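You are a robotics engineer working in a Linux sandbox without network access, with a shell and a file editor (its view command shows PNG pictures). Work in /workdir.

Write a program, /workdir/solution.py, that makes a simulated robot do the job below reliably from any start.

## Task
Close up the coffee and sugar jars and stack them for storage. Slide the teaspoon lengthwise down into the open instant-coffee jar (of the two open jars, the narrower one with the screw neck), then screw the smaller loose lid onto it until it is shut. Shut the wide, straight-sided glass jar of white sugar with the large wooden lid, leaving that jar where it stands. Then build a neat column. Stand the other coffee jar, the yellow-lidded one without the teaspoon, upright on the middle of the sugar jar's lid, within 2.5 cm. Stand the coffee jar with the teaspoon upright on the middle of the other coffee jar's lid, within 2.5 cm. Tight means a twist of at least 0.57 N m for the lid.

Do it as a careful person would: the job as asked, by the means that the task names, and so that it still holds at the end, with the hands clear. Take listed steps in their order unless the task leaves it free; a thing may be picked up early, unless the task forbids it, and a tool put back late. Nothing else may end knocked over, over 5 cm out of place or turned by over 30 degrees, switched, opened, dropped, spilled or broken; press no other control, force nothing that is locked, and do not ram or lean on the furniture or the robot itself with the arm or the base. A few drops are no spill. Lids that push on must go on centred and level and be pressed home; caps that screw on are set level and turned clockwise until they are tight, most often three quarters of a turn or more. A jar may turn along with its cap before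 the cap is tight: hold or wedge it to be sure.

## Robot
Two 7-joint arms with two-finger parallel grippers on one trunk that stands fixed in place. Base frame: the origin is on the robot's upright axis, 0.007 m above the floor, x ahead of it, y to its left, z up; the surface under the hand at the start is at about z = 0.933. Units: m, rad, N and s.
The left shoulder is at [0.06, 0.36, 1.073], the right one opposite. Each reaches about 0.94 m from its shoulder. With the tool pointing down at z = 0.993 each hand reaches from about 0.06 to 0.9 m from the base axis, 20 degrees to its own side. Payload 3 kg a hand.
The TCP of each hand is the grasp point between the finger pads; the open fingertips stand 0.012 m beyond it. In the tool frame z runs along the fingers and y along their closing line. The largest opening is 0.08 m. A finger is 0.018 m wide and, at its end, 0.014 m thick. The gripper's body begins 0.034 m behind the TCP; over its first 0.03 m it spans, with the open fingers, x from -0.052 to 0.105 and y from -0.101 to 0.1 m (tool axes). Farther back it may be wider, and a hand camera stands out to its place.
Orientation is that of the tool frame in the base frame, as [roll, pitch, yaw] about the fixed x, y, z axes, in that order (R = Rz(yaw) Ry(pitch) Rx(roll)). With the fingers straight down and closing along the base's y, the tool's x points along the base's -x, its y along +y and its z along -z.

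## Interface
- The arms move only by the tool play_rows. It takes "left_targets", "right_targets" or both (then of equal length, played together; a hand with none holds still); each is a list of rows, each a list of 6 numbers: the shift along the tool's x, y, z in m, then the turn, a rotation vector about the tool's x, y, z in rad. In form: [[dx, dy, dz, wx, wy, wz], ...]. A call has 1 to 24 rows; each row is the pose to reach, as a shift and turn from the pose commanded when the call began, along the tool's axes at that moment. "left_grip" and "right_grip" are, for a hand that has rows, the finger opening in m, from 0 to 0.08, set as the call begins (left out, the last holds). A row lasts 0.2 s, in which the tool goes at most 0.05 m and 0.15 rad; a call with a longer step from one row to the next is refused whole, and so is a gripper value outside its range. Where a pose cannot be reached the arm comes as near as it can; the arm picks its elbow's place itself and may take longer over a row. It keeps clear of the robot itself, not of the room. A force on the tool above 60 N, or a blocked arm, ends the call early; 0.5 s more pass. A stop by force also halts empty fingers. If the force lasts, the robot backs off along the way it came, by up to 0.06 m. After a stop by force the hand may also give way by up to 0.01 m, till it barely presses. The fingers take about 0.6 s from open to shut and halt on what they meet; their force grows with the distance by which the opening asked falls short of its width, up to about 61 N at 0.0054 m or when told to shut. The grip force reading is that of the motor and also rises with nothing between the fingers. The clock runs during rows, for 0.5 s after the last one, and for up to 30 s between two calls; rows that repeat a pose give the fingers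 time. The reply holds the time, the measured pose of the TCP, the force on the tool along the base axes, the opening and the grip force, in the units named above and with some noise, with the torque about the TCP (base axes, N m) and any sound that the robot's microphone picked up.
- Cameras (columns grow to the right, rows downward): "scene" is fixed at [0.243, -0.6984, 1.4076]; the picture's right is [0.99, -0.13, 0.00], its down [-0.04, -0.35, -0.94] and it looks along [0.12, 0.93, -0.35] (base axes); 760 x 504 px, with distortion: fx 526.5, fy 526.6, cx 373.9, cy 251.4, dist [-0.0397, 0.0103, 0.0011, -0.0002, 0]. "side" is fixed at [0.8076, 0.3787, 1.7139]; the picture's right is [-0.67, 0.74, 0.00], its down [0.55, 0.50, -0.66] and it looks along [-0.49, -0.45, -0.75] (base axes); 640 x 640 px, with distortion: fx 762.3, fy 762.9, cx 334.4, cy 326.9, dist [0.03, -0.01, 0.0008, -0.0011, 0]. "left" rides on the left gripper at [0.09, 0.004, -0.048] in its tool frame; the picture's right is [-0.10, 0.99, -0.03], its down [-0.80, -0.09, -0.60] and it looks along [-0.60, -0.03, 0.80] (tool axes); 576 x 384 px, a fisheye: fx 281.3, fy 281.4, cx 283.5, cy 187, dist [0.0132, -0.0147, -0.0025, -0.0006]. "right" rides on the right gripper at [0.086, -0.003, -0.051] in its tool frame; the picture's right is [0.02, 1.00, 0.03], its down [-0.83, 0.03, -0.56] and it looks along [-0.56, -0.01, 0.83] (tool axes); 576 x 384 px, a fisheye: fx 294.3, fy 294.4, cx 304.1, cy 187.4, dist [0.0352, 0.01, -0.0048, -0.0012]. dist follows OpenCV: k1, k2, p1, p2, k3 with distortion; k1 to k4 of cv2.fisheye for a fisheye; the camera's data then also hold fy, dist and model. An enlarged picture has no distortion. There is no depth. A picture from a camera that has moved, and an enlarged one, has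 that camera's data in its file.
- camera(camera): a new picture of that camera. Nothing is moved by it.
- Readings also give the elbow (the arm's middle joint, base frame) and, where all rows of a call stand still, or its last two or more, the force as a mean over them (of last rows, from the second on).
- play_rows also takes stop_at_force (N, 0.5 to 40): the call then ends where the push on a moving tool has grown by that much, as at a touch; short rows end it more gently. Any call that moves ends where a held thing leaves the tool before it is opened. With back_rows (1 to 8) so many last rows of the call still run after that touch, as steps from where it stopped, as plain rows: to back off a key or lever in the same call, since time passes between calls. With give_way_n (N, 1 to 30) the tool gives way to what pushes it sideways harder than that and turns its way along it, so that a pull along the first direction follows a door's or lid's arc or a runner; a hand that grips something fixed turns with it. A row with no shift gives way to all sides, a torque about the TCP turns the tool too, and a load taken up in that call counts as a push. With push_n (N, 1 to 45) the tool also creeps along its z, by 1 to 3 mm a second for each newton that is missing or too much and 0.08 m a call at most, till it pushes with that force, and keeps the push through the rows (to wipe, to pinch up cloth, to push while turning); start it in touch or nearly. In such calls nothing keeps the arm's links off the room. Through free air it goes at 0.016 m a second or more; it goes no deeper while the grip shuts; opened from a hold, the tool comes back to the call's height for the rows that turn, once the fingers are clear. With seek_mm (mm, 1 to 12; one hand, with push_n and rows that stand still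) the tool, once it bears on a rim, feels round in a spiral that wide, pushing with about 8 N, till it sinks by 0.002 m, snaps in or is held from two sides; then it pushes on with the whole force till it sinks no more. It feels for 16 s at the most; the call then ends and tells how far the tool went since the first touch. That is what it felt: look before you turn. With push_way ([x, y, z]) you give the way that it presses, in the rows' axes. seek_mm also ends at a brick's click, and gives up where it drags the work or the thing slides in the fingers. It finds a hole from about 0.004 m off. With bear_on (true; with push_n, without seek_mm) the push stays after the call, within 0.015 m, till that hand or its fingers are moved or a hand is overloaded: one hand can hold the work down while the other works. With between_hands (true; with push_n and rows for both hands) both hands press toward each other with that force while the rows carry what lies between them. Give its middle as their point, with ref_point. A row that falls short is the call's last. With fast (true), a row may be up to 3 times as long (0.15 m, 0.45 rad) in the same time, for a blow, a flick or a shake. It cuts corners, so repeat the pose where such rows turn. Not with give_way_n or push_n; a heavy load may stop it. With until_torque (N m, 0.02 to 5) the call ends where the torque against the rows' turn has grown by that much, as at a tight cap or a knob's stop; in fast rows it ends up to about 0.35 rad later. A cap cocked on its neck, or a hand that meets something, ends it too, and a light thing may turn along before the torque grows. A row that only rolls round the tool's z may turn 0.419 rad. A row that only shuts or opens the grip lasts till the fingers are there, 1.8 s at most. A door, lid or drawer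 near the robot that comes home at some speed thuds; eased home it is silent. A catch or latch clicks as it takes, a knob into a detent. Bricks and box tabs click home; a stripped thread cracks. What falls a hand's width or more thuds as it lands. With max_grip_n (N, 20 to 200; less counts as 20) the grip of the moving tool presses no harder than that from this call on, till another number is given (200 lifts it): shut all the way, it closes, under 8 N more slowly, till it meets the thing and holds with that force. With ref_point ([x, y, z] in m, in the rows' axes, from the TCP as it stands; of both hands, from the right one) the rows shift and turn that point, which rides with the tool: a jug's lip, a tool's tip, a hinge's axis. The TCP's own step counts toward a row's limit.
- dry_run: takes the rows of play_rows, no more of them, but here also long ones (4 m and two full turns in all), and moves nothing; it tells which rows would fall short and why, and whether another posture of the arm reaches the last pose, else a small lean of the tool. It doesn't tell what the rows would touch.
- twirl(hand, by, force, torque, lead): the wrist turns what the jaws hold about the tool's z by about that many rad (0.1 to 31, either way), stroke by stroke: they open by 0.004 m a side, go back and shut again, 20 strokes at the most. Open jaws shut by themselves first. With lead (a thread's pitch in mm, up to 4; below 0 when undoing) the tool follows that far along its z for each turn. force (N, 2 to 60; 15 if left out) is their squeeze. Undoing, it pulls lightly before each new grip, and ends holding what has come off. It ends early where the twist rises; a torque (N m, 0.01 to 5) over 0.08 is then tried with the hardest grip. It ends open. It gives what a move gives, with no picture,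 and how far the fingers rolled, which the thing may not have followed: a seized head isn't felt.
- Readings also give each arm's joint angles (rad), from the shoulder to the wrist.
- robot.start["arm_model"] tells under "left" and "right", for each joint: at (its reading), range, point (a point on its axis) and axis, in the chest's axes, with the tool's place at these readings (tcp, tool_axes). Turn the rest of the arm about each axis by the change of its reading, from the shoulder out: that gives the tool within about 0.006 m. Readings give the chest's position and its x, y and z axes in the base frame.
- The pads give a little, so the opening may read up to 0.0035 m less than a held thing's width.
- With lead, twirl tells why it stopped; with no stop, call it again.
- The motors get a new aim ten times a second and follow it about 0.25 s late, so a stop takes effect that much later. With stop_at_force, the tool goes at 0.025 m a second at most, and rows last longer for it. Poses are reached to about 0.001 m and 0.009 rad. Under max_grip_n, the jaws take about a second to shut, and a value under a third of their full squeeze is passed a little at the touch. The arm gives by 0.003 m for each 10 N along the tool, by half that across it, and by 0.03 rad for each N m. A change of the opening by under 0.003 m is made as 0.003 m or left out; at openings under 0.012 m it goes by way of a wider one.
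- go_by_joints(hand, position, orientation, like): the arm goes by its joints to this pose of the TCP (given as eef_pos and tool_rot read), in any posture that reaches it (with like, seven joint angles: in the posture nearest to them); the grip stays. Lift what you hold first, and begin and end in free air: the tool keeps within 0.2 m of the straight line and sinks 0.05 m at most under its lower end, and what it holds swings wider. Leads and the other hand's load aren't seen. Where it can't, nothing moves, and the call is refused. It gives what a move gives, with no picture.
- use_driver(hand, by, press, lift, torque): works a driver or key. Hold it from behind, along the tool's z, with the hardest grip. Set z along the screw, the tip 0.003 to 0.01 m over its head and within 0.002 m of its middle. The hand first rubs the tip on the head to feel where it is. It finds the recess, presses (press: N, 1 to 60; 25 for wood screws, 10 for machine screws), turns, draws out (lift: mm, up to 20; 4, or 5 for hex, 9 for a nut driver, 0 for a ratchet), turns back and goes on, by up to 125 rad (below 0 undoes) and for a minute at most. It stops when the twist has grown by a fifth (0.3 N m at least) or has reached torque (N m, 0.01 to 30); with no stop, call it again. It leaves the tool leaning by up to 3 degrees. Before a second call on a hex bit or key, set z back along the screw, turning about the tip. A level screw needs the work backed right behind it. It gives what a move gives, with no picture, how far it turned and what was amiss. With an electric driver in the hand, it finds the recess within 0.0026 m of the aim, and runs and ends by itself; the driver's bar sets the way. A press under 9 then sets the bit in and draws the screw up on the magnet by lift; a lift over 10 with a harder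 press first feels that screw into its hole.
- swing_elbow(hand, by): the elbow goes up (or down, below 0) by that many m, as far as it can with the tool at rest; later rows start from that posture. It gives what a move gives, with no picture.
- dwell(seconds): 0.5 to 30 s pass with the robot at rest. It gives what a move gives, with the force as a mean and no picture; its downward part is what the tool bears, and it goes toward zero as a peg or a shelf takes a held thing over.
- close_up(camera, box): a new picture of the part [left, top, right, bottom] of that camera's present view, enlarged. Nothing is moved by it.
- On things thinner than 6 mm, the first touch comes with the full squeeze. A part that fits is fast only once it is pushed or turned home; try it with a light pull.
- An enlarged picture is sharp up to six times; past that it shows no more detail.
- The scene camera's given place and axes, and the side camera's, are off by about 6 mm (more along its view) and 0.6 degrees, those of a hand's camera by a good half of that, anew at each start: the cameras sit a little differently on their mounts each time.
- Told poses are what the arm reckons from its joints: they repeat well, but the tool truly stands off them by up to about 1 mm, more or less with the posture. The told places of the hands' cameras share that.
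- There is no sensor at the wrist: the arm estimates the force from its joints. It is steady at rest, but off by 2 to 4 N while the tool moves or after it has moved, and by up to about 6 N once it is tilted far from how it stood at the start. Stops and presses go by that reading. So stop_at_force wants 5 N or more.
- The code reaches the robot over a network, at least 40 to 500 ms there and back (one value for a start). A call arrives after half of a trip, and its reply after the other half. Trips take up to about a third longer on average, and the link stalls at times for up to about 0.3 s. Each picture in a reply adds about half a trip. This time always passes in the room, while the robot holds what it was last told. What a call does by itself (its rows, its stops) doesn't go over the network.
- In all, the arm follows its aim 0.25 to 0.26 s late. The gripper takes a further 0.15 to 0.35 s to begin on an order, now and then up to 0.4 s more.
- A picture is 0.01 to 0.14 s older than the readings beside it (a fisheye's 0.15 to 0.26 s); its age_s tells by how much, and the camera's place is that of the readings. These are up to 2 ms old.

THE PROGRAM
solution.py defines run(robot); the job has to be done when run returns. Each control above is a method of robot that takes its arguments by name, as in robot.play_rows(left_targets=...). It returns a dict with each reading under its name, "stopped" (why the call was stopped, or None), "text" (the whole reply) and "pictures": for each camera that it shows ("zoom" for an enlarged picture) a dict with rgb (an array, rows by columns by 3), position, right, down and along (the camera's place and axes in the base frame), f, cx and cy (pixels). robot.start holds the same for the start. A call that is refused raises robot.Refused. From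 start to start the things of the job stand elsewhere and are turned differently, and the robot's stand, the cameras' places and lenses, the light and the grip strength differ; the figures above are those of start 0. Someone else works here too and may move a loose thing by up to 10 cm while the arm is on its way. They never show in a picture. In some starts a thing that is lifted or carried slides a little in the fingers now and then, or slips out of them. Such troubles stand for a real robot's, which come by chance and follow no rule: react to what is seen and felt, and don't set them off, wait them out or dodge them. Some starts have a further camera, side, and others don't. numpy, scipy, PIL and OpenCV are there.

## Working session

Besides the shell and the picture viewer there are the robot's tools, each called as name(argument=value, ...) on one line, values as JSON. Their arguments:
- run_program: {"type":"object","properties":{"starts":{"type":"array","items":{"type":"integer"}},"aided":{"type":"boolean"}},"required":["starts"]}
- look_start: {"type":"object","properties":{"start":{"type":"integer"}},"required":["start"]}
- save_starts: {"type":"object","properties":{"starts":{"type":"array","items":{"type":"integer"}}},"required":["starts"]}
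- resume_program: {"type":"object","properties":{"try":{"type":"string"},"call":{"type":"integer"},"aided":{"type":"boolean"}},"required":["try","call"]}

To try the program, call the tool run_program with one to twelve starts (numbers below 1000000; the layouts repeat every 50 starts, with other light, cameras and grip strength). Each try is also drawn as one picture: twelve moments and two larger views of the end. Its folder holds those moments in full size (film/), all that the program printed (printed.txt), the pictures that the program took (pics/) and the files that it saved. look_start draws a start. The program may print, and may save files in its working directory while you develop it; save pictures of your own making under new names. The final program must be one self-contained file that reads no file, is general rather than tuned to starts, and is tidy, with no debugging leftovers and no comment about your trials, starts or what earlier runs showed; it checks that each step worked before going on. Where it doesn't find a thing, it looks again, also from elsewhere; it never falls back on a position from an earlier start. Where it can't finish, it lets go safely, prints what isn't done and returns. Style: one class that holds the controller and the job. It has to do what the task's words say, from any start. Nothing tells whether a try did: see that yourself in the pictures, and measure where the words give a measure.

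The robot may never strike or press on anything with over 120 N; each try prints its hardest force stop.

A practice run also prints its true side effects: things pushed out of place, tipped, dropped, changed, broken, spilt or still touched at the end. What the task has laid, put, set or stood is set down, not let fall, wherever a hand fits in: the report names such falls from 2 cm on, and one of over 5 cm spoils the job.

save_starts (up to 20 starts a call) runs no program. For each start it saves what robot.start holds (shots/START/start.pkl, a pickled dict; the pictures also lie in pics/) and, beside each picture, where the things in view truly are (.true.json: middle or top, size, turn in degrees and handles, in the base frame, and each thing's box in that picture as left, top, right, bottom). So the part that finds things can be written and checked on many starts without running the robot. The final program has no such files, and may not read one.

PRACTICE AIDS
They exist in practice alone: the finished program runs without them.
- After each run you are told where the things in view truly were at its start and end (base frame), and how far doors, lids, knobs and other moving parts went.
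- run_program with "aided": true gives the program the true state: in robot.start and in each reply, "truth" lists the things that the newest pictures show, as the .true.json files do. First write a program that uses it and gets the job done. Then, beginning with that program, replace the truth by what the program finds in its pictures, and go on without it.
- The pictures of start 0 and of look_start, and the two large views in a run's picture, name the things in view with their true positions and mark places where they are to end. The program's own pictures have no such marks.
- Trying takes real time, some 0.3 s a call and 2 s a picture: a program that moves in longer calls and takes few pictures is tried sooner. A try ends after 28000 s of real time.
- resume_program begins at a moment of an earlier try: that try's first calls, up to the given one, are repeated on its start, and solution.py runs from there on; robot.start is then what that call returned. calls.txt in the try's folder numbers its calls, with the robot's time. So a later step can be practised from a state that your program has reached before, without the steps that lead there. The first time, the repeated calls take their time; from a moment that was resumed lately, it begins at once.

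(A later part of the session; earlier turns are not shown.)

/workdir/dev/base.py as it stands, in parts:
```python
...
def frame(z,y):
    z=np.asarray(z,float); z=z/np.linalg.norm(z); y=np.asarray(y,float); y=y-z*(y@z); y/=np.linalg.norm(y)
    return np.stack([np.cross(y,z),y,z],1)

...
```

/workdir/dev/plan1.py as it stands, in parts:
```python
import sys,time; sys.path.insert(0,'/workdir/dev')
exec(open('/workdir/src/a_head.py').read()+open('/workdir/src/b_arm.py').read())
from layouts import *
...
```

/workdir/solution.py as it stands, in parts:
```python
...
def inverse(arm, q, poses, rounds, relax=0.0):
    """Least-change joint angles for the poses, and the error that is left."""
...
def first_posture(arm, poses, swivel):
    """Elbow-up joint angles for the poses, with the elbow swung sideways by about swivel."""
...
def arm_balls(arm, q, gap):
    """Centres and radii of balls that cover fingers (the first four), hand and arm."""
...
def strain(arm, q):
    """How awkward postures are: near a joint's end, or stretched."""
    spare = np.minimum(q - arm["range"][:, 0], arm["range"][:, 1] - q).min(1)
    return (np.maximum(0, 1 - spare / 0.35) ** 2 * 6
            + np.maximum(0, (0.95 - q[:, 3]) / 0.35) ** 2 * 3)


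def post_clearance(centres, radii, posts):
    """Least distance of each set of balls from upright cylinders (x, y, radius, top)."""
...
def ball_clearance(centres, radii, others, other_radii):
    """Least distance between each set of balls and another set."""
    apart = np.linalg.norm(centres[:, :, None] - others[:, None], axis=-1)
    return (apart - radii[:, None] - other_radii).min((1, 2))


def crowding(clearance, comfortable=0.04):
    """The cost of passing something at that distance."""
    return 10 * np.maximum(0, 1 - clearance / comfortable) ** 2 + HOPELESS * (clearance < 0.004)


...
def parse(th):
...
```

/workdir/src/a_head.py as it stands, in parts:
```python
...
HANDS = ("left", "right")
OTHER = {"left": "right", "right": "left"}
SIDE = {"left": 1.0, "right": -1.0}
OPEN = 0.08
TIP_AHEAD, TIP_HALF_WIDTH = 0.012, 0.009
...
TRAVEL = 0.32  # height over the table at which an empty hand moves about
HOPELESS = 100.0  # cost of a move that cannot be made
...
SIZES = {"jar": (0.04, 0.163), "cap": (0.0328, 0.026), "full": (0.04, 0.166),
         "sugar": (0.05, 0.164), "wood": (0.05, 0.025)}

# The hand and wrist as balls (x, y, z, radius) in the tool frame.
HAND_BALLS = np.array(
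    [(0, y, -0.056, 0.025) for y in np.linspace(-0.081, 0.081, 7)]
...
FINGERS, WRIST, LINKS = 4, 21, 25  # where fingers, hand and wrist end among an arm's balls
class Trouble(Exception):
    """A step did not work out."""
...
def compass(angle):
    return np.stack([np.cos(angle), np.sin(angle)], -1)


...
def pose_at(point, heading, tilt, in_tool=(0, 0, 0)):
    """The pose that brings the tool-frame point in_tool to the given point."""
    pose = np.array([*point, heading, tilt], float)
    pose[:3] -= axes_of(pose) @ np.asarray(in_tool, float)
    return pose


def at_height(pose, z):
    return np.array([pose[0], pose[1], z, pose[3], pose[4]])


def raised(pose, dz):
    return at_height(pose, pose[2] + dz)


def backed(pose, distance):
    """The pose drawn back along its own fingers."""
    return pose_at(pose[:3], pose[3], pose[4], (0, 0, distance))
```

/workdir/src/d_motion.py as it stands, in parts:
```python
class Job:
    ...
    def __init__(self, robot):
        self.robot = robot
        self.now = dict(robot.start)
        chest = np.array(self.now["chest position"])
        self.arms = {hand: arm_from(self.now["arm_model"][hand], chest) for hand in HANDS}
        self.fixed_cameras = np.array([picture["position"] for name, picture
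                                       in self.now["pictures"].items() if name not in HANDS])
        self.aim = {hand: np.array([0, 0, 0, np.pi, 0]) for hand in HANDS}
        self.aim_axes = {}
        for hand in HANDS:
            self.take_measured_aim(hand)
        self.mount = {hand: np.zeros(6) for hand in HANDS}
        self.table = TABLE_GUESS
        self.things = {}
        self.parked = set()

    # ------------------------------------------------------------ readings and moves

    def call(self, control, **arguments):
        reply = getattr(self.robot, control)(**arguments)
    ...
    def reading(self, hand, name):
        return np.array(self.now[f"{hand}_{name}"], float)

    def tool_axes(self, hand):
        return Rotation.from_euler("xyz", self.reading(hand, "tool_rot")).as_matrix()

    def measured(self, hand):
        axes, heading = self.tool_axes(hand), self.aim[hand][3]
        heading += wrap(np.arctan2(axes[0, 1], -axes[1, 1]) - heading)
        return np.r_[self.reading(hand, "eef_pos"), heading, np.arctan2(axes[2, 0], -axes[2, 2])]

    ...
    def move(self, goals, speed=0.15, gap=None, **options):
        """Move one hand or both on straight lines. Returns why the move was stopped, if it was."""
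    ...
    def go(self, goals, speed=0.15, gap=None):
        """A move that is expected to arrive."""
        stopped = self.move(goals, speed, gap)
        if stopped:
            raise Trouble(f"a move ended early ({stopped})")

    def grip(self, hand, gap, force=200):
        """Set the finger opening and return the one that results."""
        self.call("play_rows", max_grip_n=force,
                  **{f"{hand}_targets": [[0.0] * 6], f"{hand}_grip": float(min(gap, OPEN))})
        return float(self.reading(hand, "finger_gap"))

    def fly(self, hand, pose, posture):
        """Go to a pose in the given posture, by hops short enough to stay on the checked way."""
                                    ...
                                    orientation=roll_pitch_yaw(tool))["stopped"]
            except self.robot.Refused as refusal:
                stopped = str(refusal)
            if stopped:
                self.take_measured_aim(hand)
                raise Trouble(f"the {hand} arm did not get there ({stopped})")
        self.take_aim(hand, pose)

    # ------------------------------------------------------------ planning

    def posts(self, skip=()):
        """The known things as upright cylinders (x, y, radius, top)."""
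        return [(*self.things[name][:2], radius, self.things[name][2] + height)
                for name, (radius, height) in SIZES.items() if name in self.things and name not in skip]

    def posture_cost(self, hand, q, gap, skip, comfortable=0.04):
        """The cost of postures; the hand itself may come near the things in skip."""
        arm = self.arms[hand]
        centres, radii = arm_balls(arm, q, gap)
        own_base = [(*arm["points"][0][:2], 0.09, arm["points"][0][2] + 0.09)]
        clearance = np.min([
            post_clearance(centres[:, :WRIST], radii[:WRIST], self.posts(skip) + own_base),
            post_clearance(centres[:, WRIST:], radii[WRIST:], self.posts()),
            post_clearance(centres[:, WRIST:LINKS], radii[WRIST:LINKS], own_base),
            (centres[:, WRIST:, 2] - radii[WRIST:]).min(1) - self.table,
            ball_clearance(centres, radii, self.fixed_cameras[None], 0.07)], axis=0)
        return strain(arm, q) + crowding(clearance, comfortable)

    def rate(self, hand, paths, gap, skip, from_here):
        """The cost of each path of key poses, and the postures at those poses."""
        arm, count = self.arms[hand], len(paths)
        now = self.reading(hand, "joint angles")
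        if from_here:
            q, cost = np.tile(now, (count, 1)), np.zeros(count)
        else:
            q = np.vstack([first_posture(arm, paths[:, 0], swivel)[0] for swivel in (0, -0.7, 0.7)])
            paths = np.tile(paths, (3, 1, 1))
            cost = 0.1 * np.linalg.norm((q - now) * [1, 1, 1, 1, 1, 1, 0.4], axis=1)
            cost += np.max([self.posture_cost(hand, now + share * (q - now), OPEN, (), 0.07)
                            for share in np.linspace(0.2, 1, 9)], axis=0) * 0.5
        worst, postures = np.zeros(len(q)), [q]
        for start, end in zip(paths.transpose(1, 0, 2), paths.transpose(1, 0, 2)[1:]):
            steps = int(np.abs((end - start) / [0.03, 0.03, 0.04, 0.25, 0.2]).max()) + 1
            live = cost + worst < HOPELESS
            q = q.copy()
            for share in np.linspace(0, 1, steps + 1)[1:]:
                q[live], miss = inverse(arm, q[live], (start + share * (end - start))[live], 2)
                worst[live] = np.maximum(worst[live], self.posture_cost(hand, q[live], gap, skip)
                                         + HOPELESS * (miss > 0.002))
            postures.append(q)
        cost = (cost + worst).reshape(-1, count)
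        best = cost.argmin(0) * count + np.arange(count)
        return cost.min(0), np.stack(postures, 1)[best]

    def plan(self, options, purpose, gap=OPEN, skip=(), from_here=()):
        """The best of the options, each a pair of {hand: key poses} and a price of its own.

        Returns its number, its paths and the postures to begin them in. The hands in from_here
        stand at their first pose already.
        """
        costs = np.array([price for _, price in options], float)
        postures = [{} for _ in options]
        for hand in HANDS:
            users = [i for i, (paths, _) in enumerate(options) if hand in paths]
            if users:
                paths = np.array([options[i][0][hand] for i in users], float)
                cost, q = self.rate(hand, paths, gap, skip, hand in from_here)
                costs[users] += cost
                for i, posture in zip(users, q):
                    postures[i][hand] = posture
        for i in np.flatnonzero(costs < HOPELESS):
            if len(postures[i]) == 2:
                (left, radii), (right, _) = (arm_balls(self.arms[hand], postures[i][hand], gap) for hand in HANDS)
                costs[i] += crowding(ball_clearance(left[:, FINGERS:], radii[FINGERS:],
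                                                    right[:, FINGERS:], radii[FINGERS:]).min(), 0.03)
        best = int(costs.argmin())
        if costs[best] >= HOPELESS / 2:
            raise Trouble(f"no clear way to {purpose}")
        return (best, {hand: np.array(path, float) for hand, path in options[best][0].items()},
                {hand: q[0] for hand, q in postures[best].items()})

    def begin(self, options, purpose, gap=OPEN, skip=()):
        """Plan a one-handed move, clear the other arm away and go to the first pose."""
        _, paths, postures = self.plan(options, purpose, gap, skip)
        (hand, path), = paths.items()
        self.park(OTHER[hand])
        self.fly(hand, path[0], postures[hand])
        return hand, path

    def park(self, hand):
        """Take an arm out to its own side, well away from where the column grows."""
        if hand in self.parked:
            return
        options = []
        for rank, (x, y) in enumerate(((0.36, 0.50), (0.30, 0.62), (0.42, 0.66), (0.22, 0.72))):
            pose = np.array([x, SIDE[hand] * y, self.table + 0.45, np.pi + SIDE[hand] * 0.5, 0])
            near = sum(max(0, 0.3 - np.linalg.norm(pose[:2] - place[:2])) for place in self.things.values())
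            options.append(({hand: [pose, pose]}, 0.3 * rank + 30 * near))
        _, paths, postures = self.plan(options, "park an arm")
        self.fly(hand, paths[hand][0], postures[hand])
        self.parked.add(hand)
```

```bash
cd /workdir && python3 - <<'EOF'
import re
s=open('src/d_motion.py').read()
head=s[:s.index("    # ------------------------------------------------------------ planning")]
head=head.replace("""        self.things = {}
        self.parked = set()
""","""        self.things = {}
        self.spoon_yaw = 0.0
        self.held = {}
        self.rests = {}
        self.parked = set()
""")
plan='''    # ------------------------------------------------------------ planning

    def posts(self, skip=()):
        """The known things as upright cylinders (x, y, radius, top)."""
        return [(*self.things[name][:2], radius, self.things[name][2] + height)
                for name, (radius, height) in SIZES.items()
                if name in self.things and name not in (*skip, *self.held.values())]

    def posture_cost(self, hand, q, gap, skip, beside, comfortable=0.04):
        """The cost of postures. The hand itself may come near the things in skip.

        beside is the posture of the other arm, if that is to be avoided.
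        """
        arm = self.arms[hand]
        centres, radii = arm_balls(arm, q, gap)
        own_base = [(*arm["points"][0][:2], 0.09, arm["points"][0][2] + 0.09)]
        clearances = [
            post_clearance(centres[:, :WRIST], radii[:WRIST], self.posts(skip) + own_base),
            post_clearance(centres[:, WRIST:], radii[WRIST:], self.posts()),
            post_clearance(centres[:, WRIST:LINKS], radii[WRIST:LINKS], own_base),
            (centres[:, WRIST:, 2] - radii[WRIST:]).min(1) - self.table,
            ball_clearance(centres, radii, self.fixed_cameras[None], 0.07)]
        if beside is not None:
            others, _ = arm_balls(self.arms[OTHER[hand]], beside[None], gap)
            clearances.append(ball_clearance(centres, radii, others[:, FINGERS:], radii[FINGERS:]))
        return strain(arm, q) + crowding(np.min(clearances, axis=0), comfortable)

    def rate(self, hand, paths, gap, skip, beside, from_here):
        """The cost of each path of key poses, and the postures at those poses."""
        arm, count = self.arms[hand], len(paths)
        now = self.reading(hand, "joint angles")
        if from_here:
            q, cost = np.tile(now, (count, 1)), np.zeros(count)
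        else:
            q, miss = map(np.concatenate, zip(*(first_posture(arm, paths[:, 0], swivel) for swivel in (0, -0.7, 0.7))))
            paths = np.tile(paths, (3, 1, 1))
            cost = 0.1 * np.linalg.norm((q - now) * [1, 1, 1, 1, 1, 1, 0.4], axis=1) + HOPELESS * (miss > 0.002)
            live = cost < HOPELESS
            cost[live] += 0.5 * np.max([self.posture_cost(hand, now + share * (q[live] - now), OPEN, (), beside, 0.07)
                                        for share in np.linspace(0.2, 1, 9)], axis=0)
        worst, postures = np.zeros(len(q)), [q]
        for start, end in zip(paths.transpose(1, 0, 2), paths.transpose(1, 0, 2)[1:]):
            steps = int(np.abs((end - start) / [0.03, 0.03, 0.04, 0.25, 0.2]).max()) + 1
            q = q.copy()
            for share in np.linspace(0, 1, steps + 1)[1:]:
                live = cost + worst < HOPELESS / 2
                q[live], miss = inverse(arm, q[live], (start + share * (end - start))[live], 2)
                worst[live] = np.maximum(worst[live], self.posture_cost(hand, q[live], gap, skip, beside)
                                         + HOPELESS * (miss > 0.002))
            postures.append(q)
        cost = (cost + worst).reshape(-1, count)
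        best = cost.argmin(0) * count + np.arange(count)
        return cost.min(0), np.stack(postures, 1)[best]

    def plan(self, options, purpose, gap=OPEN, skip=(), from_here=()):
        """The best of the options, each a pair of {hand: key poses} and a price of its own.

        Returns its paths and the postures to begin them in. The hands in from_here stand at
        their first pose already.
        """
        costs = np.array([price for _, price in options], float)
        postures = [{} for _ in options]
        alone = len(options[0][0]) == 1
        for hand, other in OTHER.items():
            users = [i for i, (paths, _) in enumerate(options) if hand in paths and costs[i] < HOPELESS / 2]
            if users:
                beside = self.reading(other, "joint angles") if other in self.held else self.rests.get(other)
                paths = np.array([options[i][0][hand] for i in users], float)
                cost, q = self.rate(hand, paths, gap, skip, beside if alone else None, hand in from_here)
                costs[users] += cost
                for i, posture in zip(users, q):
                    postures[i][hand] = posture
        for i in np.flatnonzero((costs < HOPELESS / 2) & (not alone)):
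            (left, radii), (right, _) = (arm_balls(self.arms[hand], postures[i][hand], gap) for hand in HANDS)
            costs[i] += crowding(ball_clearance(left[:, FINGERS:], radii[FINGERS:],
                                                right[:, FINGERS:], radii[FINGERS:]).min(), 0.03)
        best = int(costs.argmin())
        self.note(purpose, costs)
        if costs[best] >= HOPELESS / 2:
            raise Trouble(f"no clear way to {purpose}")
        return ({hand: np.array(path, float) for hand, path in options[best][0].items()},
                {hand: q[0] for hand, q in postures[best].items()})

    def begin(self, options, purpose, gap=OPEN, skip=()):
        """Plan a move, clear an idle arm away and go to the first poses. Returns the paths."""
        paths, postures = self.plan(options, purpose, gap, skip)
        self.park(OTHER[next(iter(paths))])
        for hand, path in paths.items():
            self.fly(hand, path[0], postures[hand])
        return paths

    def park(self, hand):
        """Take an empty hand out to its own side, well away from where the column grows."""
        if hand in self.parked or hand in self.held:
            return
        options = []
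        for rank, (x, y) in enumerate(((0.36, 0.50), (0.30, 0.62), (0.42, 0.66), (0.22, 0.72))):
            pose = np.array([x, SIDE[hand] * y, self.table + 0.45, np.pi + SIDE[hand] * 0.5, 0])
            near = sum(max(0, 0.36 - np.linalg.norm(pose[:2] - place[:2])) for place in self.things.values())
            options.append(({hand: [pose, pose]}, 0.3 * rank + 30 * near))
        paths, postures = self.plan(options, "park an arm")
        self.fly(hand, paths[hand][0], postures[hand])
        self.rests[hand] = postures[hand]
        self.parked.add(hand)

'''
open('src/d_motion.py','w').write(head+plan)
EOF
cat > src/f_job.py <<'EOF'
    # ------------------------------------------------------------ taking and setting down

    def reach_for(self, name, grasps, gap=OPEN):
        """Bring one hand or both close over a thing and see that it is still there.

        grasps gives the options, whose paths begin with a high, a hovering and a gripping pose.
        """
        for _ in range(4):
            self.locate(name)
            paths = self.begin(grasps(), f"take the {NAMES[name]}", gap, (name,))
            self.go(stage(paths, 1), 0.1, gap)
            if self.still_there(next(iter(paths)), name):
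                return paths
            self.go(stage(paths, 0), 0.1)
        raise Trouble(f"the {NAMES[name]} does not stay where it was seen")

    def touch_down(self, hand, height, margin=0.012):
        """Lower the hand until it meets something at about that height; returns how far above."""
        self.go({hand: at_height(self.aim[hand], min(height + margin, self.aim[hand][2]))}, 0.06)
        stopped = self.move({hand: at_height(self.aim[hand], height - 0.012)}, 0.015, stop_at_force=6)
        if not stopped or "row's line" not in stopped:
            raise Trouble(f"nothing was felt under the {hand} hand ({stopped})")
        return self.measured(hand)[2] - height

    def seize(self, hand, name, least, most, force=200):
        """Shut the fingers on a thing that has to be between least and most wide."""
        gap = self.grip(hand, 0, force)
        if not least < gap < most:
            raise Trouble(f"the fingers missed the {NAMES[name]}")
        self.held[hand] = name

    def release(self, hand, gap=OPEN):
        self.grip(hand, gap)
        self.held.pop(hand, None)

    # ------------------------------------------------------------ the teaspoon

    def spoon_grasps(self):
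        """Grips across the stem that leave the end of the handle free for the other hand."""
        options = []
        for hand, along, (turn, tilt, price) in itertools.product(HANDS, (-0.02, -0.01, 0), SPOON_GRIPS):
            point = [*(self.things["spoon"][:2] + along * compass(self.spoon_yaw)), self.table]
            grasp = pose_at(point, self.spoon_yaw + turn, tilt, (-np.sign(tilt) * TIP_HALF_WIDTH, 0, TIP_AHEAD))
            options.append(({hand: [at_height(grasp, self.table + TRAVEL), raised(grasp, 0.06), grasp]},
                            price + 30 * (along + 0.02)))
        return options

    def pick_spoon(self):
        """Take the spoon off the table. Returns the hand, and the handle's end and way in its frame."""
        (hand, (top, hover, grasp)), = self.reach_for("spoon", self.spoon_grasps, 0.035).items()
        self.felt_table(self.touch_down(hand, grasp[2]))
        self.go({hand: raised(self.aim[hand], 0.001)}, 0.02)
        self.seize(hand, "spoon", 0.0012, 0.016, 30)
        way = np.r_[compass(self.spoon_yaw), 0]
        end = np.r_[self.things["spoon"][:2], self.table + 0.004] - SPOON_LENGTH / 2 * way
        end, way = (end - self.measured(hand)[:3]) @ self.tool_axes(hand), way @ self.tool_axes(hand)
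        self.go({hand: hover}, 0.06)
        self.go({hand: top})
        return hand, end, way

    def hand_over(self, giver, end, way):
        """Let the other hand take the end of the handle, in line with its fingers."""
        taker, options = OTHER[giver], []
        for (x, y), heading, slant in itertools.product(MEETING_PLACES, HEADINGS, np.radians([25, 50])):
            point, facing = [x, y, self.table + 0.38], np.sign(way[0])
            offer = pose_at(point, heading + np.pi * (facing < 0), facing * slant - np.arctan2(way[0], way[2]),
                            end + 0.004 * way)
            for take in (pose_at(point, heading, slant), pose_at(point, heading + np.pi, -slant)):
                options.append(({giver: [offer, offer, backed(offer, 0.1)],
                                 taker: [backed(take, 0.12), take, take]}, 0))
        paths = self.begin(options, "hand the teaspoon over", 0.035)
        self.go({taker: paths[taker][1]}, 0.08, 0.035)
        self.seize(taker, "spoon", 0.004, 0.016, 30)
        self.release(giver, 0.035)
        self.go({giver: paths[giver][2]})
        return taker

    def stow_spoon(self):
        hand = self.hand_over(*self.pick_spoon())
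        self.locate("jar")
        x, y, rim = self.top_of("jar")
        options = [({hand: [[x, y, rim + height, heading, 0] for height in (0.22, SPOON_LENGTH + 0.015, -0.012)]}, 0)
                   for heading in HEADINGS]
        top, hover, inside = self.begin(options, "put the teaspoon in", 0.02, ("jar",))[hand]
        self.go({hand: hover}, 0.08)
        if self.move({hand: inside}, 0.025, stop_at_force=6):
            raise Trouble("the teaspoon met something on its way into the jar")
        self.release(hand, self.reading(hand, "finger_gap") + 0.005)
        self.go({hand: raised(inside, 0.04)}, 0.04)
        self.go({hand: hover})

    # ------------------------------------------------------------ the screw cap

    def cap_grasps(self):
        high, options = self.table + TRAVEL, []
        for hand, heading in itertools.product(HANDS, HEADINGS):
            grasp = pose_at(self.top_of("cap") - [0, 0, CAP_HOLD], heading, 0)
            seat = pose_at(self.top_of("jar"), heading, 0)
            options.append(({hand: [at_height(grasp, high), raised(grasp, 0.07), grasp, at_height(grasp, high),
                                    at_height(seat, high), raised(seat, 0.05)]}, 0))
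        return options

    def screw_cap(self):
        (hand, path), = self.reach_for("cap", self.cap_grasps).items()
        self.go({hand: path[2]}, 0.05)
        self.seize(hand, "cap", 0.058, 0.072)
        self.go({hand: path[1]}, 0.06)
        self.go({hand: path[3]})
        self.locate("jar")
        x, y, rim = self.top_of("jar")
        options = [({hand: [[x, y, self.table + TRAVEL, heading, 0], [x, y, rim, heading, 0],
                            [x, y, rim, heading - FIRST_TURN, 0], [x, y, rim + 0.24, heading - FIRST_TURN, 0]]}, 0)
                   for heading in np.arange(0, 2 * np.pi, 0.2)]
        top, seat, turned, lifted = self.begin(options, "screw the cap on", OPEN, ("jar",))[hand]
        self.go({hand: raised(seat, 0.05)})
        above = self.touch_down(hand, rim + 0.006 - CAP_HOLD, 0.03)
        if above > 0.005:
            raise Trouble("the cap did not drop onto the neck")
        start = self.measured(hand)[2]
        self.go({hand: at_height(seat, start - 0.003)}, 0.02)
        self.go({hand: at_height(turned, start - 0.003 - PITCH * FIRST_TURN / (2 * np.pi))})
        self.held[hand] = "jar"
        self.go({hand: raised(turned, 0.03)}, 0.05)
        self.go({hand: lifted})
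        self.tighten(hand)
        self.go({hand: [x, y, *self.aim[hand][2:]]})
        self.go({hand: at_height(self.aim[hand], rim + 0.03)}, 0.1)
        self.touch_down(hand, rim + 0.003 - CAP_HOLD)
        self.release(hand)
        self.go({hand: at_height(self.aim[hand], self.table + TRAVEL)})

    def tighten(self, hand):
        """Hold the jar up by its cap, take its waist with the other hand and twist the cap tight."""
        helper, here, options = OTHER[hand], self.aim[hand], []
        for (x, y), bearing, back in itertools.product(MEETING_PLACES, HEADINGS, (2.5, 3.5)):
            top = np.array([x, y, here[2], here[3] + back, 0])
            waist = pose_at([x, y, here[2] - WAIST_BELOW], bearing, -np.pi / 2, (0, 0, 0.007))
            options.append(({hand: [here, top, top - [0, 0, 0, 2, 0]],
                             helper: [backed(waist, 0.14), waist, waist]}, 0))
        paths, postures = self.plan(options, "hold the jar with both hands", from_here=(hand,))
        self.go({hand: paths[hand][1]})
        away, waist, _ = paths[helper]
        self.fly(helper, away, postures[helper])
        self.go({helper: waist}, 0.06, OPEN)
        self.seize(helper, "jar", 0.064, 0.078)
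        self.twist(hand)
        self.release(helper)
        self.go({helper: away}, 0.08)
        self.park(helper)

    # ------------------------------------------------------------ the wooden lid

    def lid_hold(self, point, bearing, tilts, out):
        """Both hands facing each other, with their fingertips that far outside the lid's edge."""
        reach = (np.sqrt(SIZES["wood"][0] ** 2 - (LID_GAP / 2) ** 2) + out) * np.r_[compass(bearing), 0]
        tip = (TIP_HALF_WIDTH, 0, TIP_AHEAD)
        return {"left": pose_at(point - reach, bearing, tilts[0], tip),
                "right": pose_at(point + reach, bearing + np.pi, tilts[1], tip)}

    def lid_grasps(self):
        """Ways to carry the lid, which is too wide for one hand, between the tips of both."""
        edge, seat = self.top_of("wood") - [0, 0, 0.006], self.top_of("sugar") + [0, 0, 0.010]
        options = []
        for bearing, swing, tilts in itertools.product(np.radians(np.arange(-180, 1, 15)), np.radians([0, -30, 30]),
                                                       itertools.product(np.radians([45, 36]), repeat=2)):
            keys = [([*edge[:2], self.table + TRAVEL], 0, 0.04), (edge + [0, 0, 0.07], 0, 0.012), (edge, 0, 0),
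                    ([*edge[:2], seat[2] + 0.06], 0, 0), (seat + [0, 0, 0.06], swing, 0), (seat, swing, 0)]
            holds = [self.lid_hold(point, bearing + turn, tilts, out) for point, turn, out in keys]
            options.append(({hand: [hold[hand] for hold in holds] for hand in HANDS}, abs(swing)))
        return options

    def lay_lid(self):
        paths = self.reach_for("wood", self.lid_grasps, LID_GAP)

        def hold(key, out, up=0.0):
            return {hand: pose + [*(-out * compass(pose[3])), up, 0, 0] for hand, pose in stage(paths, key).items()}

        self.go(hold(2, 0.012), 0.05)
        self.go(hold(2, -LID_SQUEEZE), 0.02)
        self.go(hold(2, -LID_SQUEEZE, 0.03), 0.04)
        self.go(hold(3, -LID_SQUEEZE), 0.1)
        self.go(hold(4, -LID_SQUEEZE), 0.1)
        self.go(hold(5, -LID_SQUEEZE, 0.025), 0.05)
        self.move(hold(5, -LID_SQUEEZE, -0.004), 0.01, stop_at_force=6)
        left = self.aim["left"][2] - paths["left"][5][2]
        self.go(hold(5, 0.02, left), 0.03)
        self.go(hold(5, 0.05, 0.15))

    def press_lid(self):
        top = self.top_of("sugar") + [0, 0, 0.016 + TIP_AHEAD]
        options = [({hand: [pose_at(top + [0, 0, 0.13], heading, 0), pose_at(top, heading, 0)]}, 0)
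                   for hand, heading in itertools.product(HANDS, HEADINGS)]
        (hand, (high, on)), = self.begin(options, "press the lid home", 0.04, ("sugar", "wood")).items()
        self.go({hand: raised(on, 0.03)}, 0.1, 0.04)
        self.touch_down(hand, on[2], 0.025)
        self.go({hand: raised(self.aim[hand], -0.011)}, 0.01)
        self.go({hand: high})

    def shut_sugar(self):
        self.locate("sugar")
        self.lay_lid()
        self.place("wood", self.top_of("sugar") - [0, 0, 0.009])
        self.press_lid()

    # ------------------------------------------------------------ the column

    def jar_grasps(self, name, base):
        """Ways to carry a jar by its cap and stand it on the base."""
        options = []
        cap, goal = self.top_of(name) - [0, 0, 0.012], self.top_of(base) + [0, 0, SIZES["full"][1] - 0.012]
        for hand, heading, swing, tilt in itertools.product(HANDS, HEADINGS, (0, -0.7, 0.7), np.radians([0, 25, 45, 65])):
            grasp, stand = (pose_at(point, turn, tilt, (0, 0, 0.003)) for point, turn
                            in ((cap, heading), (goal, heading + swing)))
            high = stand[2] + 0.03
            options.append(({hand: [raised(grasp, 0.17), raised(grasp, 0.07), grasp, at_height(grasp, high),
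                                    at_height(stand, high), stand, raised(backed(stand, 0.05), 0.02)]},
                            tilt + 0.2 * abs(swing)))
        return options

    def stack(self, name, base):
        self.locate(base)
        (hand, path), = self.reach_for(name, lambda: self.jar_grasps(name, base)).items()
        _, hover, grasp, lifted, over, stand, away = path
        self.go({hand: grasp}, 0.05)
        self.seize(hand, name, 0.058, 0.072)
        self.go({hand: raised(grasp, 0.03)}, 0.05)
        self.go({hand: lifted})
        self.go({hand: over}, 0.12)
        self.touch_down(hand, stand[2], 0.02)
        self.release(hand)
        self.place(name, self.top_of(base))
        self.go({hand: away}, 0.06)

EOF
python3 - <<'EOF'
s=open('/workdir/src/a_head.py').read()
s=s.replace('''
# The hand and wrist as balls''','''NAMES = {"jar": "open coffee jar", "cap": "screw cap", "full": "full coffee jar", "sugar": "sugar jar",
         "wood": "wooden lid", "spoon": "teaspoon"}
SPOON_LENGTH = 0.14
CAP_HOLD = 0.008  # depth of the TCP under the top of the loose cap
WAIST_BELOW = 0.088  # from there down to the waist of the shut jar
PITCH, FIRST_TURN = 0.004, 4.4
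LID_GAP, LID_SQUEEZE = 0.045, 0.006

HEADINGS = np.radians(np.arange(0, 360, 30))
MEETING_PLACES = ((0.45, 0.0), (0.42, 0.12), (0.42, -0.12))
# Grips on the spoon: turn of the camera side from the bowl, tilt and price.
SPOON_GRIPS = ((0, 0, 0), (0, -0.26, 0.1), (0, -0.5, 0.6), (0, 0.26, 0.8),
               (np.pi, 0.3, 1.0), (np.pi, 0.52, 0.5), (np.pi, 0.76, 1.0))

# The hand and wrist as balls''')
s=s.replace('''def backed(pose, distance):''','''def stage(paths, key):
    return {hand: path[key] for hand, path in paths.items()}


def backed(pose, distance):''')
open('/workdir/src/a_head.py','w').write(s)
EOF
cat > dev/log.py <<'EOF'

# ======== dev only
import pickle, time
np.set_printoptions(suppress=True, precision=4, linewidth=200)
class Logged(Job):
    VERBOSE=True
    def __init__(s, robot):
        s.n=0; s.tr={}; s.t0=time.process_time(); s.data=[]
        super().__init__(robot)
        s.track(robot.start)
    def note(s,purpose,costs):
        print(f'  plan {purpose}: best {costs.min():.2f} ok {(costs<50).sum()}/{len(costs)} cpu {time.process_time()-s.t0:.0f}')
    def track(s,rep):
        th=[t for t in rep.get('truth') or [] if 'centre' in t and 'size' in t]
        tops=[t['top'][:2] for t in rep.get('truth') or [] if t['name']=='coffee jar' and 'top' in t]
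        new={}
        val=lambda t: np.r_[t['centre'],t['yaw'],t['tilt'],t['foot_top_z']]
        for t in th:
            c=np.array(t['centre'])
            if t['name']=='teaspoon': new['spoon']=val(t)
            elif t['name'].startswith('glass'): new['sugar']=val(t)
            elif t['name']=='lid' and max(t['size'])>0.09: new['wood']=val(t)
        js=[t for t in th if t['name']=='coffee jar']
        for t in js:
            c=np.array(t['centre'])
            if 'jar' in s.tr and 'full' in s.tr:
                if len(js)==2:
                    o=np.array([u for u in js if u is not t][0]['centre']); d=lambda a,k: np.linalg.norm(a-s.tr[k][:3])**0.5
                    k='jar' if d(c,'jar')+d(o,'full')<d(c,'full')+d(o,'jar') else 'full'
                else: k='jar' if np.linalg.norm(c-s.tr['jar'][:3])<np.linalg.norm(c-s.tr['full'][:3]) else 'full'
            else: k='jar' if any(np.hypot(*(c[:2]-p))<0.01 for p in tops) else 'full'
            new[k]=val(t)
        f=new.get('full',s.tr.get('full'))
        for t in th:
            if t['name']=='lid' and max(t['size'])<0.09 and f is not None and np.linalg.norm(np.array(t['centre'])-f[:3]-[0,0,0.072])>0.035: new['cap']=val(t)
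        out=[]
        for k,v in new.items():
            o=s.tr.get(k)
            if o is None or np.abs(v[:3]-o[:3]).max()>0.0005 or np.abs(v[3:5]-o[3:5]).max()>0.5:
                rel=''
                for h in HANDS:
                    d=(v[:3]-s.reading(h,'eef_pos'))@s.tool_axes(h)
                    if np.linalg.norm(d)<0.11: rel+=f' in {h[0]} {(d*1000).round(0)}'
                out.append(f'      ~ {k} {v[:3]} yaw {v[3]:.0f} tilt {v[4]:.0f} z {v[5:]}{rel}')
            s.tr[k]=v
        if out: print('\n'.join(out))
    def call(s,control,**a):
        s.n+=1
        try: rep=super().call(control,**a)
        except s.robot.Refused as e:
            print(s.n,control,'REFUSED',e,a if control!='play_rows' else ''); raise
        hs=[h for h in HANDS if h+'_targets' in a or a.get('hand')==h]
        if len(s.held)==2: hs=HANDS
        r=s.reading
        txt=' | '.join(f"{h[0]} {r(h,'eef_pos')} h{np.degrees(s.measured(h)[3]):.0f} t{np.degrees(s.measured(h)[4]):.0f} F{r(h,'contact_force')} Tz {r(h,'torque')[2]} g {r(h,'finger_gap')}" for h in hs)
        extra=[l for l in rep['text'].split('\n') if 'heard' in l or 'reach' in l or (control=='twirl' and not l.startswith(('left_','right_','chest','head')))]
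        print(s.n,f"{rep.get('t',0):.0f}s",control[:6],txt,('STOP '+rep['stopped'][:150]) if rep['stopped'] else '',extra or '')
        s.track(rep)
        return rep
EOF
cat > dev/aided.py <<'EOF'
class Aided(Logged):
    def top_of(s,name): return s.things[name]+[0,0,SIZES[name][1]]
    def place(s,name,p): s.things[name]=np.array(p,float)
    def felt_table(s,d): print('  felt table',d)
    def truth_of(s,k):
        v=s.tr[k]; return np.r_[v[:2],v[5]]
    def survey(j):
        for h in HANDS:
            s=SIDE[h]
            for x,y,z,hd,t in ((0.33,0.28,0.52,0,20),):
                p=pose_at([x,s*y,j.table+z],np.pi+s*np.radians(hd),np.radians(t),(0.09,0,-0.05))
                j.begin([({h:[p,p]},0)],'look'); j.call('camera',camera=h)
        j.table=j.tr['sugar'][5]
        for k in j.tr: j.things[k]=j.truth_of(k)
    def locate(s,name):
        s.things[name]=s.truth_of(name)
        if name=='spoon': s.spoon_yaw=np.radians(s.tr[name][3])
    def still_there(s,hand,name):
        ok=True
        for k in s.things:
            if k not in s.held.values() and np.linalg.norm(s.truth_of(k)-s.things[k])>0.004:
                print('  MOVED',k,s.truth_of(k)-s.things[k]); s.things[k]=s.truth_of(k); ok=False
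        return ok
    def twist(s,hand):
        for k in range(40):
            s.go({hand:s.aim[hand]-[0,0,0,0.04,0]})
            if abs(s.reading(hand,'torque')[2])>1.1: break
def run(robot):
    j=Aided(robot)
    try:
        j.survey()
        print('== spoon'); j.stow_spoon(); j.things.pop('spoon')
        print('== cap'); j.screw_cap(); j.things.pop('cap')
        print('== sugar'); j.shut_sugar()
        print('== full'); j.stack('full','wood')
        print('== jar'); j.stack('jar','full')
        for h in HANDS: j.park(h)
        print('DONE')
    except Trouble as e: print('TROUBLE',e)
EOF
cat src/[a-f]_*.py dev/log.py dev/aided.py > solution.py && python3 -c "import ast;ast.parse(open('solution.py').read())"
```

```text
(no output)
```

run_program(starts=[0], aided=true)

```text
start 0: the program ran to its end; ended at 267 s after 116 calls; force stops 0; side effects: none; picture: runs/010_start0/film.png
truly, at the start (base frame, m): teaspoon middle [0.359, -0.008, 0.94], turned 153.0 degrees; coffee jar top [0.372, 0.174, 0.937], turned -62.0 degrees; coffee jar middle [0.372, 0.174, 1.014], turned -62.0 degrees; glass storage jar middle [0.551, -0.052, 1.015], turned -87.0 degrees; coffee jar middle [0.546, 0.127, 1.014], turned -154.0 degrees; lid middle [0.33, -0.113, 0.945], turned -89.0 degrees; lid middle [0.546, 0.127, 1.086], turned -154.0 degrees
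truly, at the end (base frame, m): teaspoon middle [0.555, -0.056, 1.348], turned 9.0 degrees; coffee jar top [0.552, -0.053, 1.284], turned 77.0 degrees; coffee jar middle [0.552, -0.053, 1.362], turned 77.0 degrees; glass storage jar middle [0.552, -0.053, 1.015], turned -87.0 degrees; coffee jar middle [0.553, -0.053, 1.195], turned -154.0 degrees; lid middle [0.552, -0.053, 1.101], turned -90.0 degrees; lid middle [0.553, -0.053, 1.267], turned -154.0 degrees; enamel mug middle [0.391, -0.51, 0.973], turned -37.0 degrees; spray bottle trigger middle [0.744, -0.443, 1.158], turned to -0.0 degrees (shut 0.0, open 20.0)
truly, parts that move: spray bottle trigger turns from 0 (shut) to 20 (open) degrees: -0 at the start, -0 to -0 on the way, -0 at the end
0.1734 1.0857] h-0 t45 F[-1.2  0.   1.5] Tz 0.38 g 0.0799  
107 246s play_r r [0.3699 0.1735 1.0857] h-0 t45 F[-1.3  0.1  1.5] Tz 0.39 g 0.065  
108 248s play_r r [0.3693 0.1737 1.1162] h-0 t45 F[-1.3 -0.1 -4. ] Tz 0.12 g 0.065  
      ~ spoon [0.375 0.171 1.031] yaw 9 tilt 67 z [0.963 1.098] in r [-57.   3.  64.]
      ~ jar [0.371 0.174 1.045] yaw 77 tilt 0 z [0.963 1.126] in r [-49.  -0.  51.]
      ~ cap [0.371 0.174 1.117] yaw -90 tilt 0 z [1.104 1.13 ] in r [ 2. -0.  1.]
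109 251s play_r r [0.3697 0.1739 1.4658] h-0 t45 F[-0.1  0.5 -3.4] Tz 0.07 g 0.065  
      ~ spoon [0.375 0.171 1.38 ] yaw 9 tilt 67 z [1.313 1.448] in r [-57.   3.  64.]
      ~ jar [0.371 0.174 1.394] yaw 77 tilt 0 z [1.313 1.476] in r [-50.  -0.  52.]
      ~ cap [0.371 0.174 1.466] yaw -90 tilt 0 z [1.453 1.479] in r [ 1. -0.  1.]
110 255s play_r r [ 0.5514 -0.0533  1.4657] h-0 t45 F[-0.3 -0.2 -3.2] Tz 0.19 g 0.065  
      ~ spoon [ 0.556 -0.056  1.38 ] yaw 9 tilt 67 z [1.313 1.448] in r [-57.   3.  64.]
      ~ jar [ 0.553 -0.054  1.394] yaw 77 tilt 0 z [1.313 1.476] in r [-50.   1.  52.]
      ~ cap [ 0.553 -0.054  1.466] yaw -90 tilt 0 z [1.453 1.48 ] in r [1. 1. 1.]
111 256s play_r r [ 0.5502 -0.0528  1.4559] h-0 t45 F[-0.1  0.1 -2.4] Tz 0.25 g 0.065  
      ~ spoon [ 0.555 -0.056  1.371] yaw 9 tilt 67 z [1.303 1.438] in r [-57.   3.  63.]
      ~ jar [ 0.552 -0.053  1.385] yaw 77 tilt 0 z [1.303 1.466] in r [-49.   0.  51.]
      ~ cap [ 0.552 -0.053  1.457] yaw -90 tilt 0 z [1.444 1.47 ] in r [2. 0. 0.]
112 258s play_r r [ 0.5508 -0.0531  1.433 ] h-0 t45 F[-0.1  0.5 -0.7] Tz 0.13 g 0.065 STOP stopped in row 12 (right hand): the force on the tool changed by as much as was asked; the commanded pose now lies on the row's line, as far along as  
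      ~ spoon [ 0.556 -0.056  1.348] yaw 9 tilt 67 z [1.28  1.415] in r [-57.   3.  64.]
      ~ jar [ 0.552 -0.053  1.362] yaw 77 tilt 0 z [1.28  1.443] in r [-49.  -0.  51.]
      ~ cap [ 0.552 -0.053  1.434] yaw -90 tilt 0 z [1.421 1.447] in r [ 2. -0.  0.]
113 260s play_r r [ 0.5507 -0.0531  1.4331] h-0 t45 F[0.1 0.3 1.6] Tz 0.13 g 0.0799  
      ~ spoon [ 0.555 -0.056  1.348] yaw 9 tilt 67 z [1.28  1.415] in r [-57.   3.  63.]
114 262s play_r r [ 0.5152 -0.0528  1.4912] h-0 t45 F[ 0.7 -1.4 -1.4] Tz 0.21 g 0.0799  
  plan park an arm: best 0.36 ok 2/4 cpu 5
115 264s go_by_ r [ 0.4985 -0.3562  1.4321] h-105 t9 F[1.9 0.1 0. ] Tz 0.13 g 0.0799  
116 267s go_by_ r [ 0.3605 -0.5001  1.383 ] h151 t0 F[0.5 0.3 1.9] Tz 0.19 g 0.0799  
DONE
```

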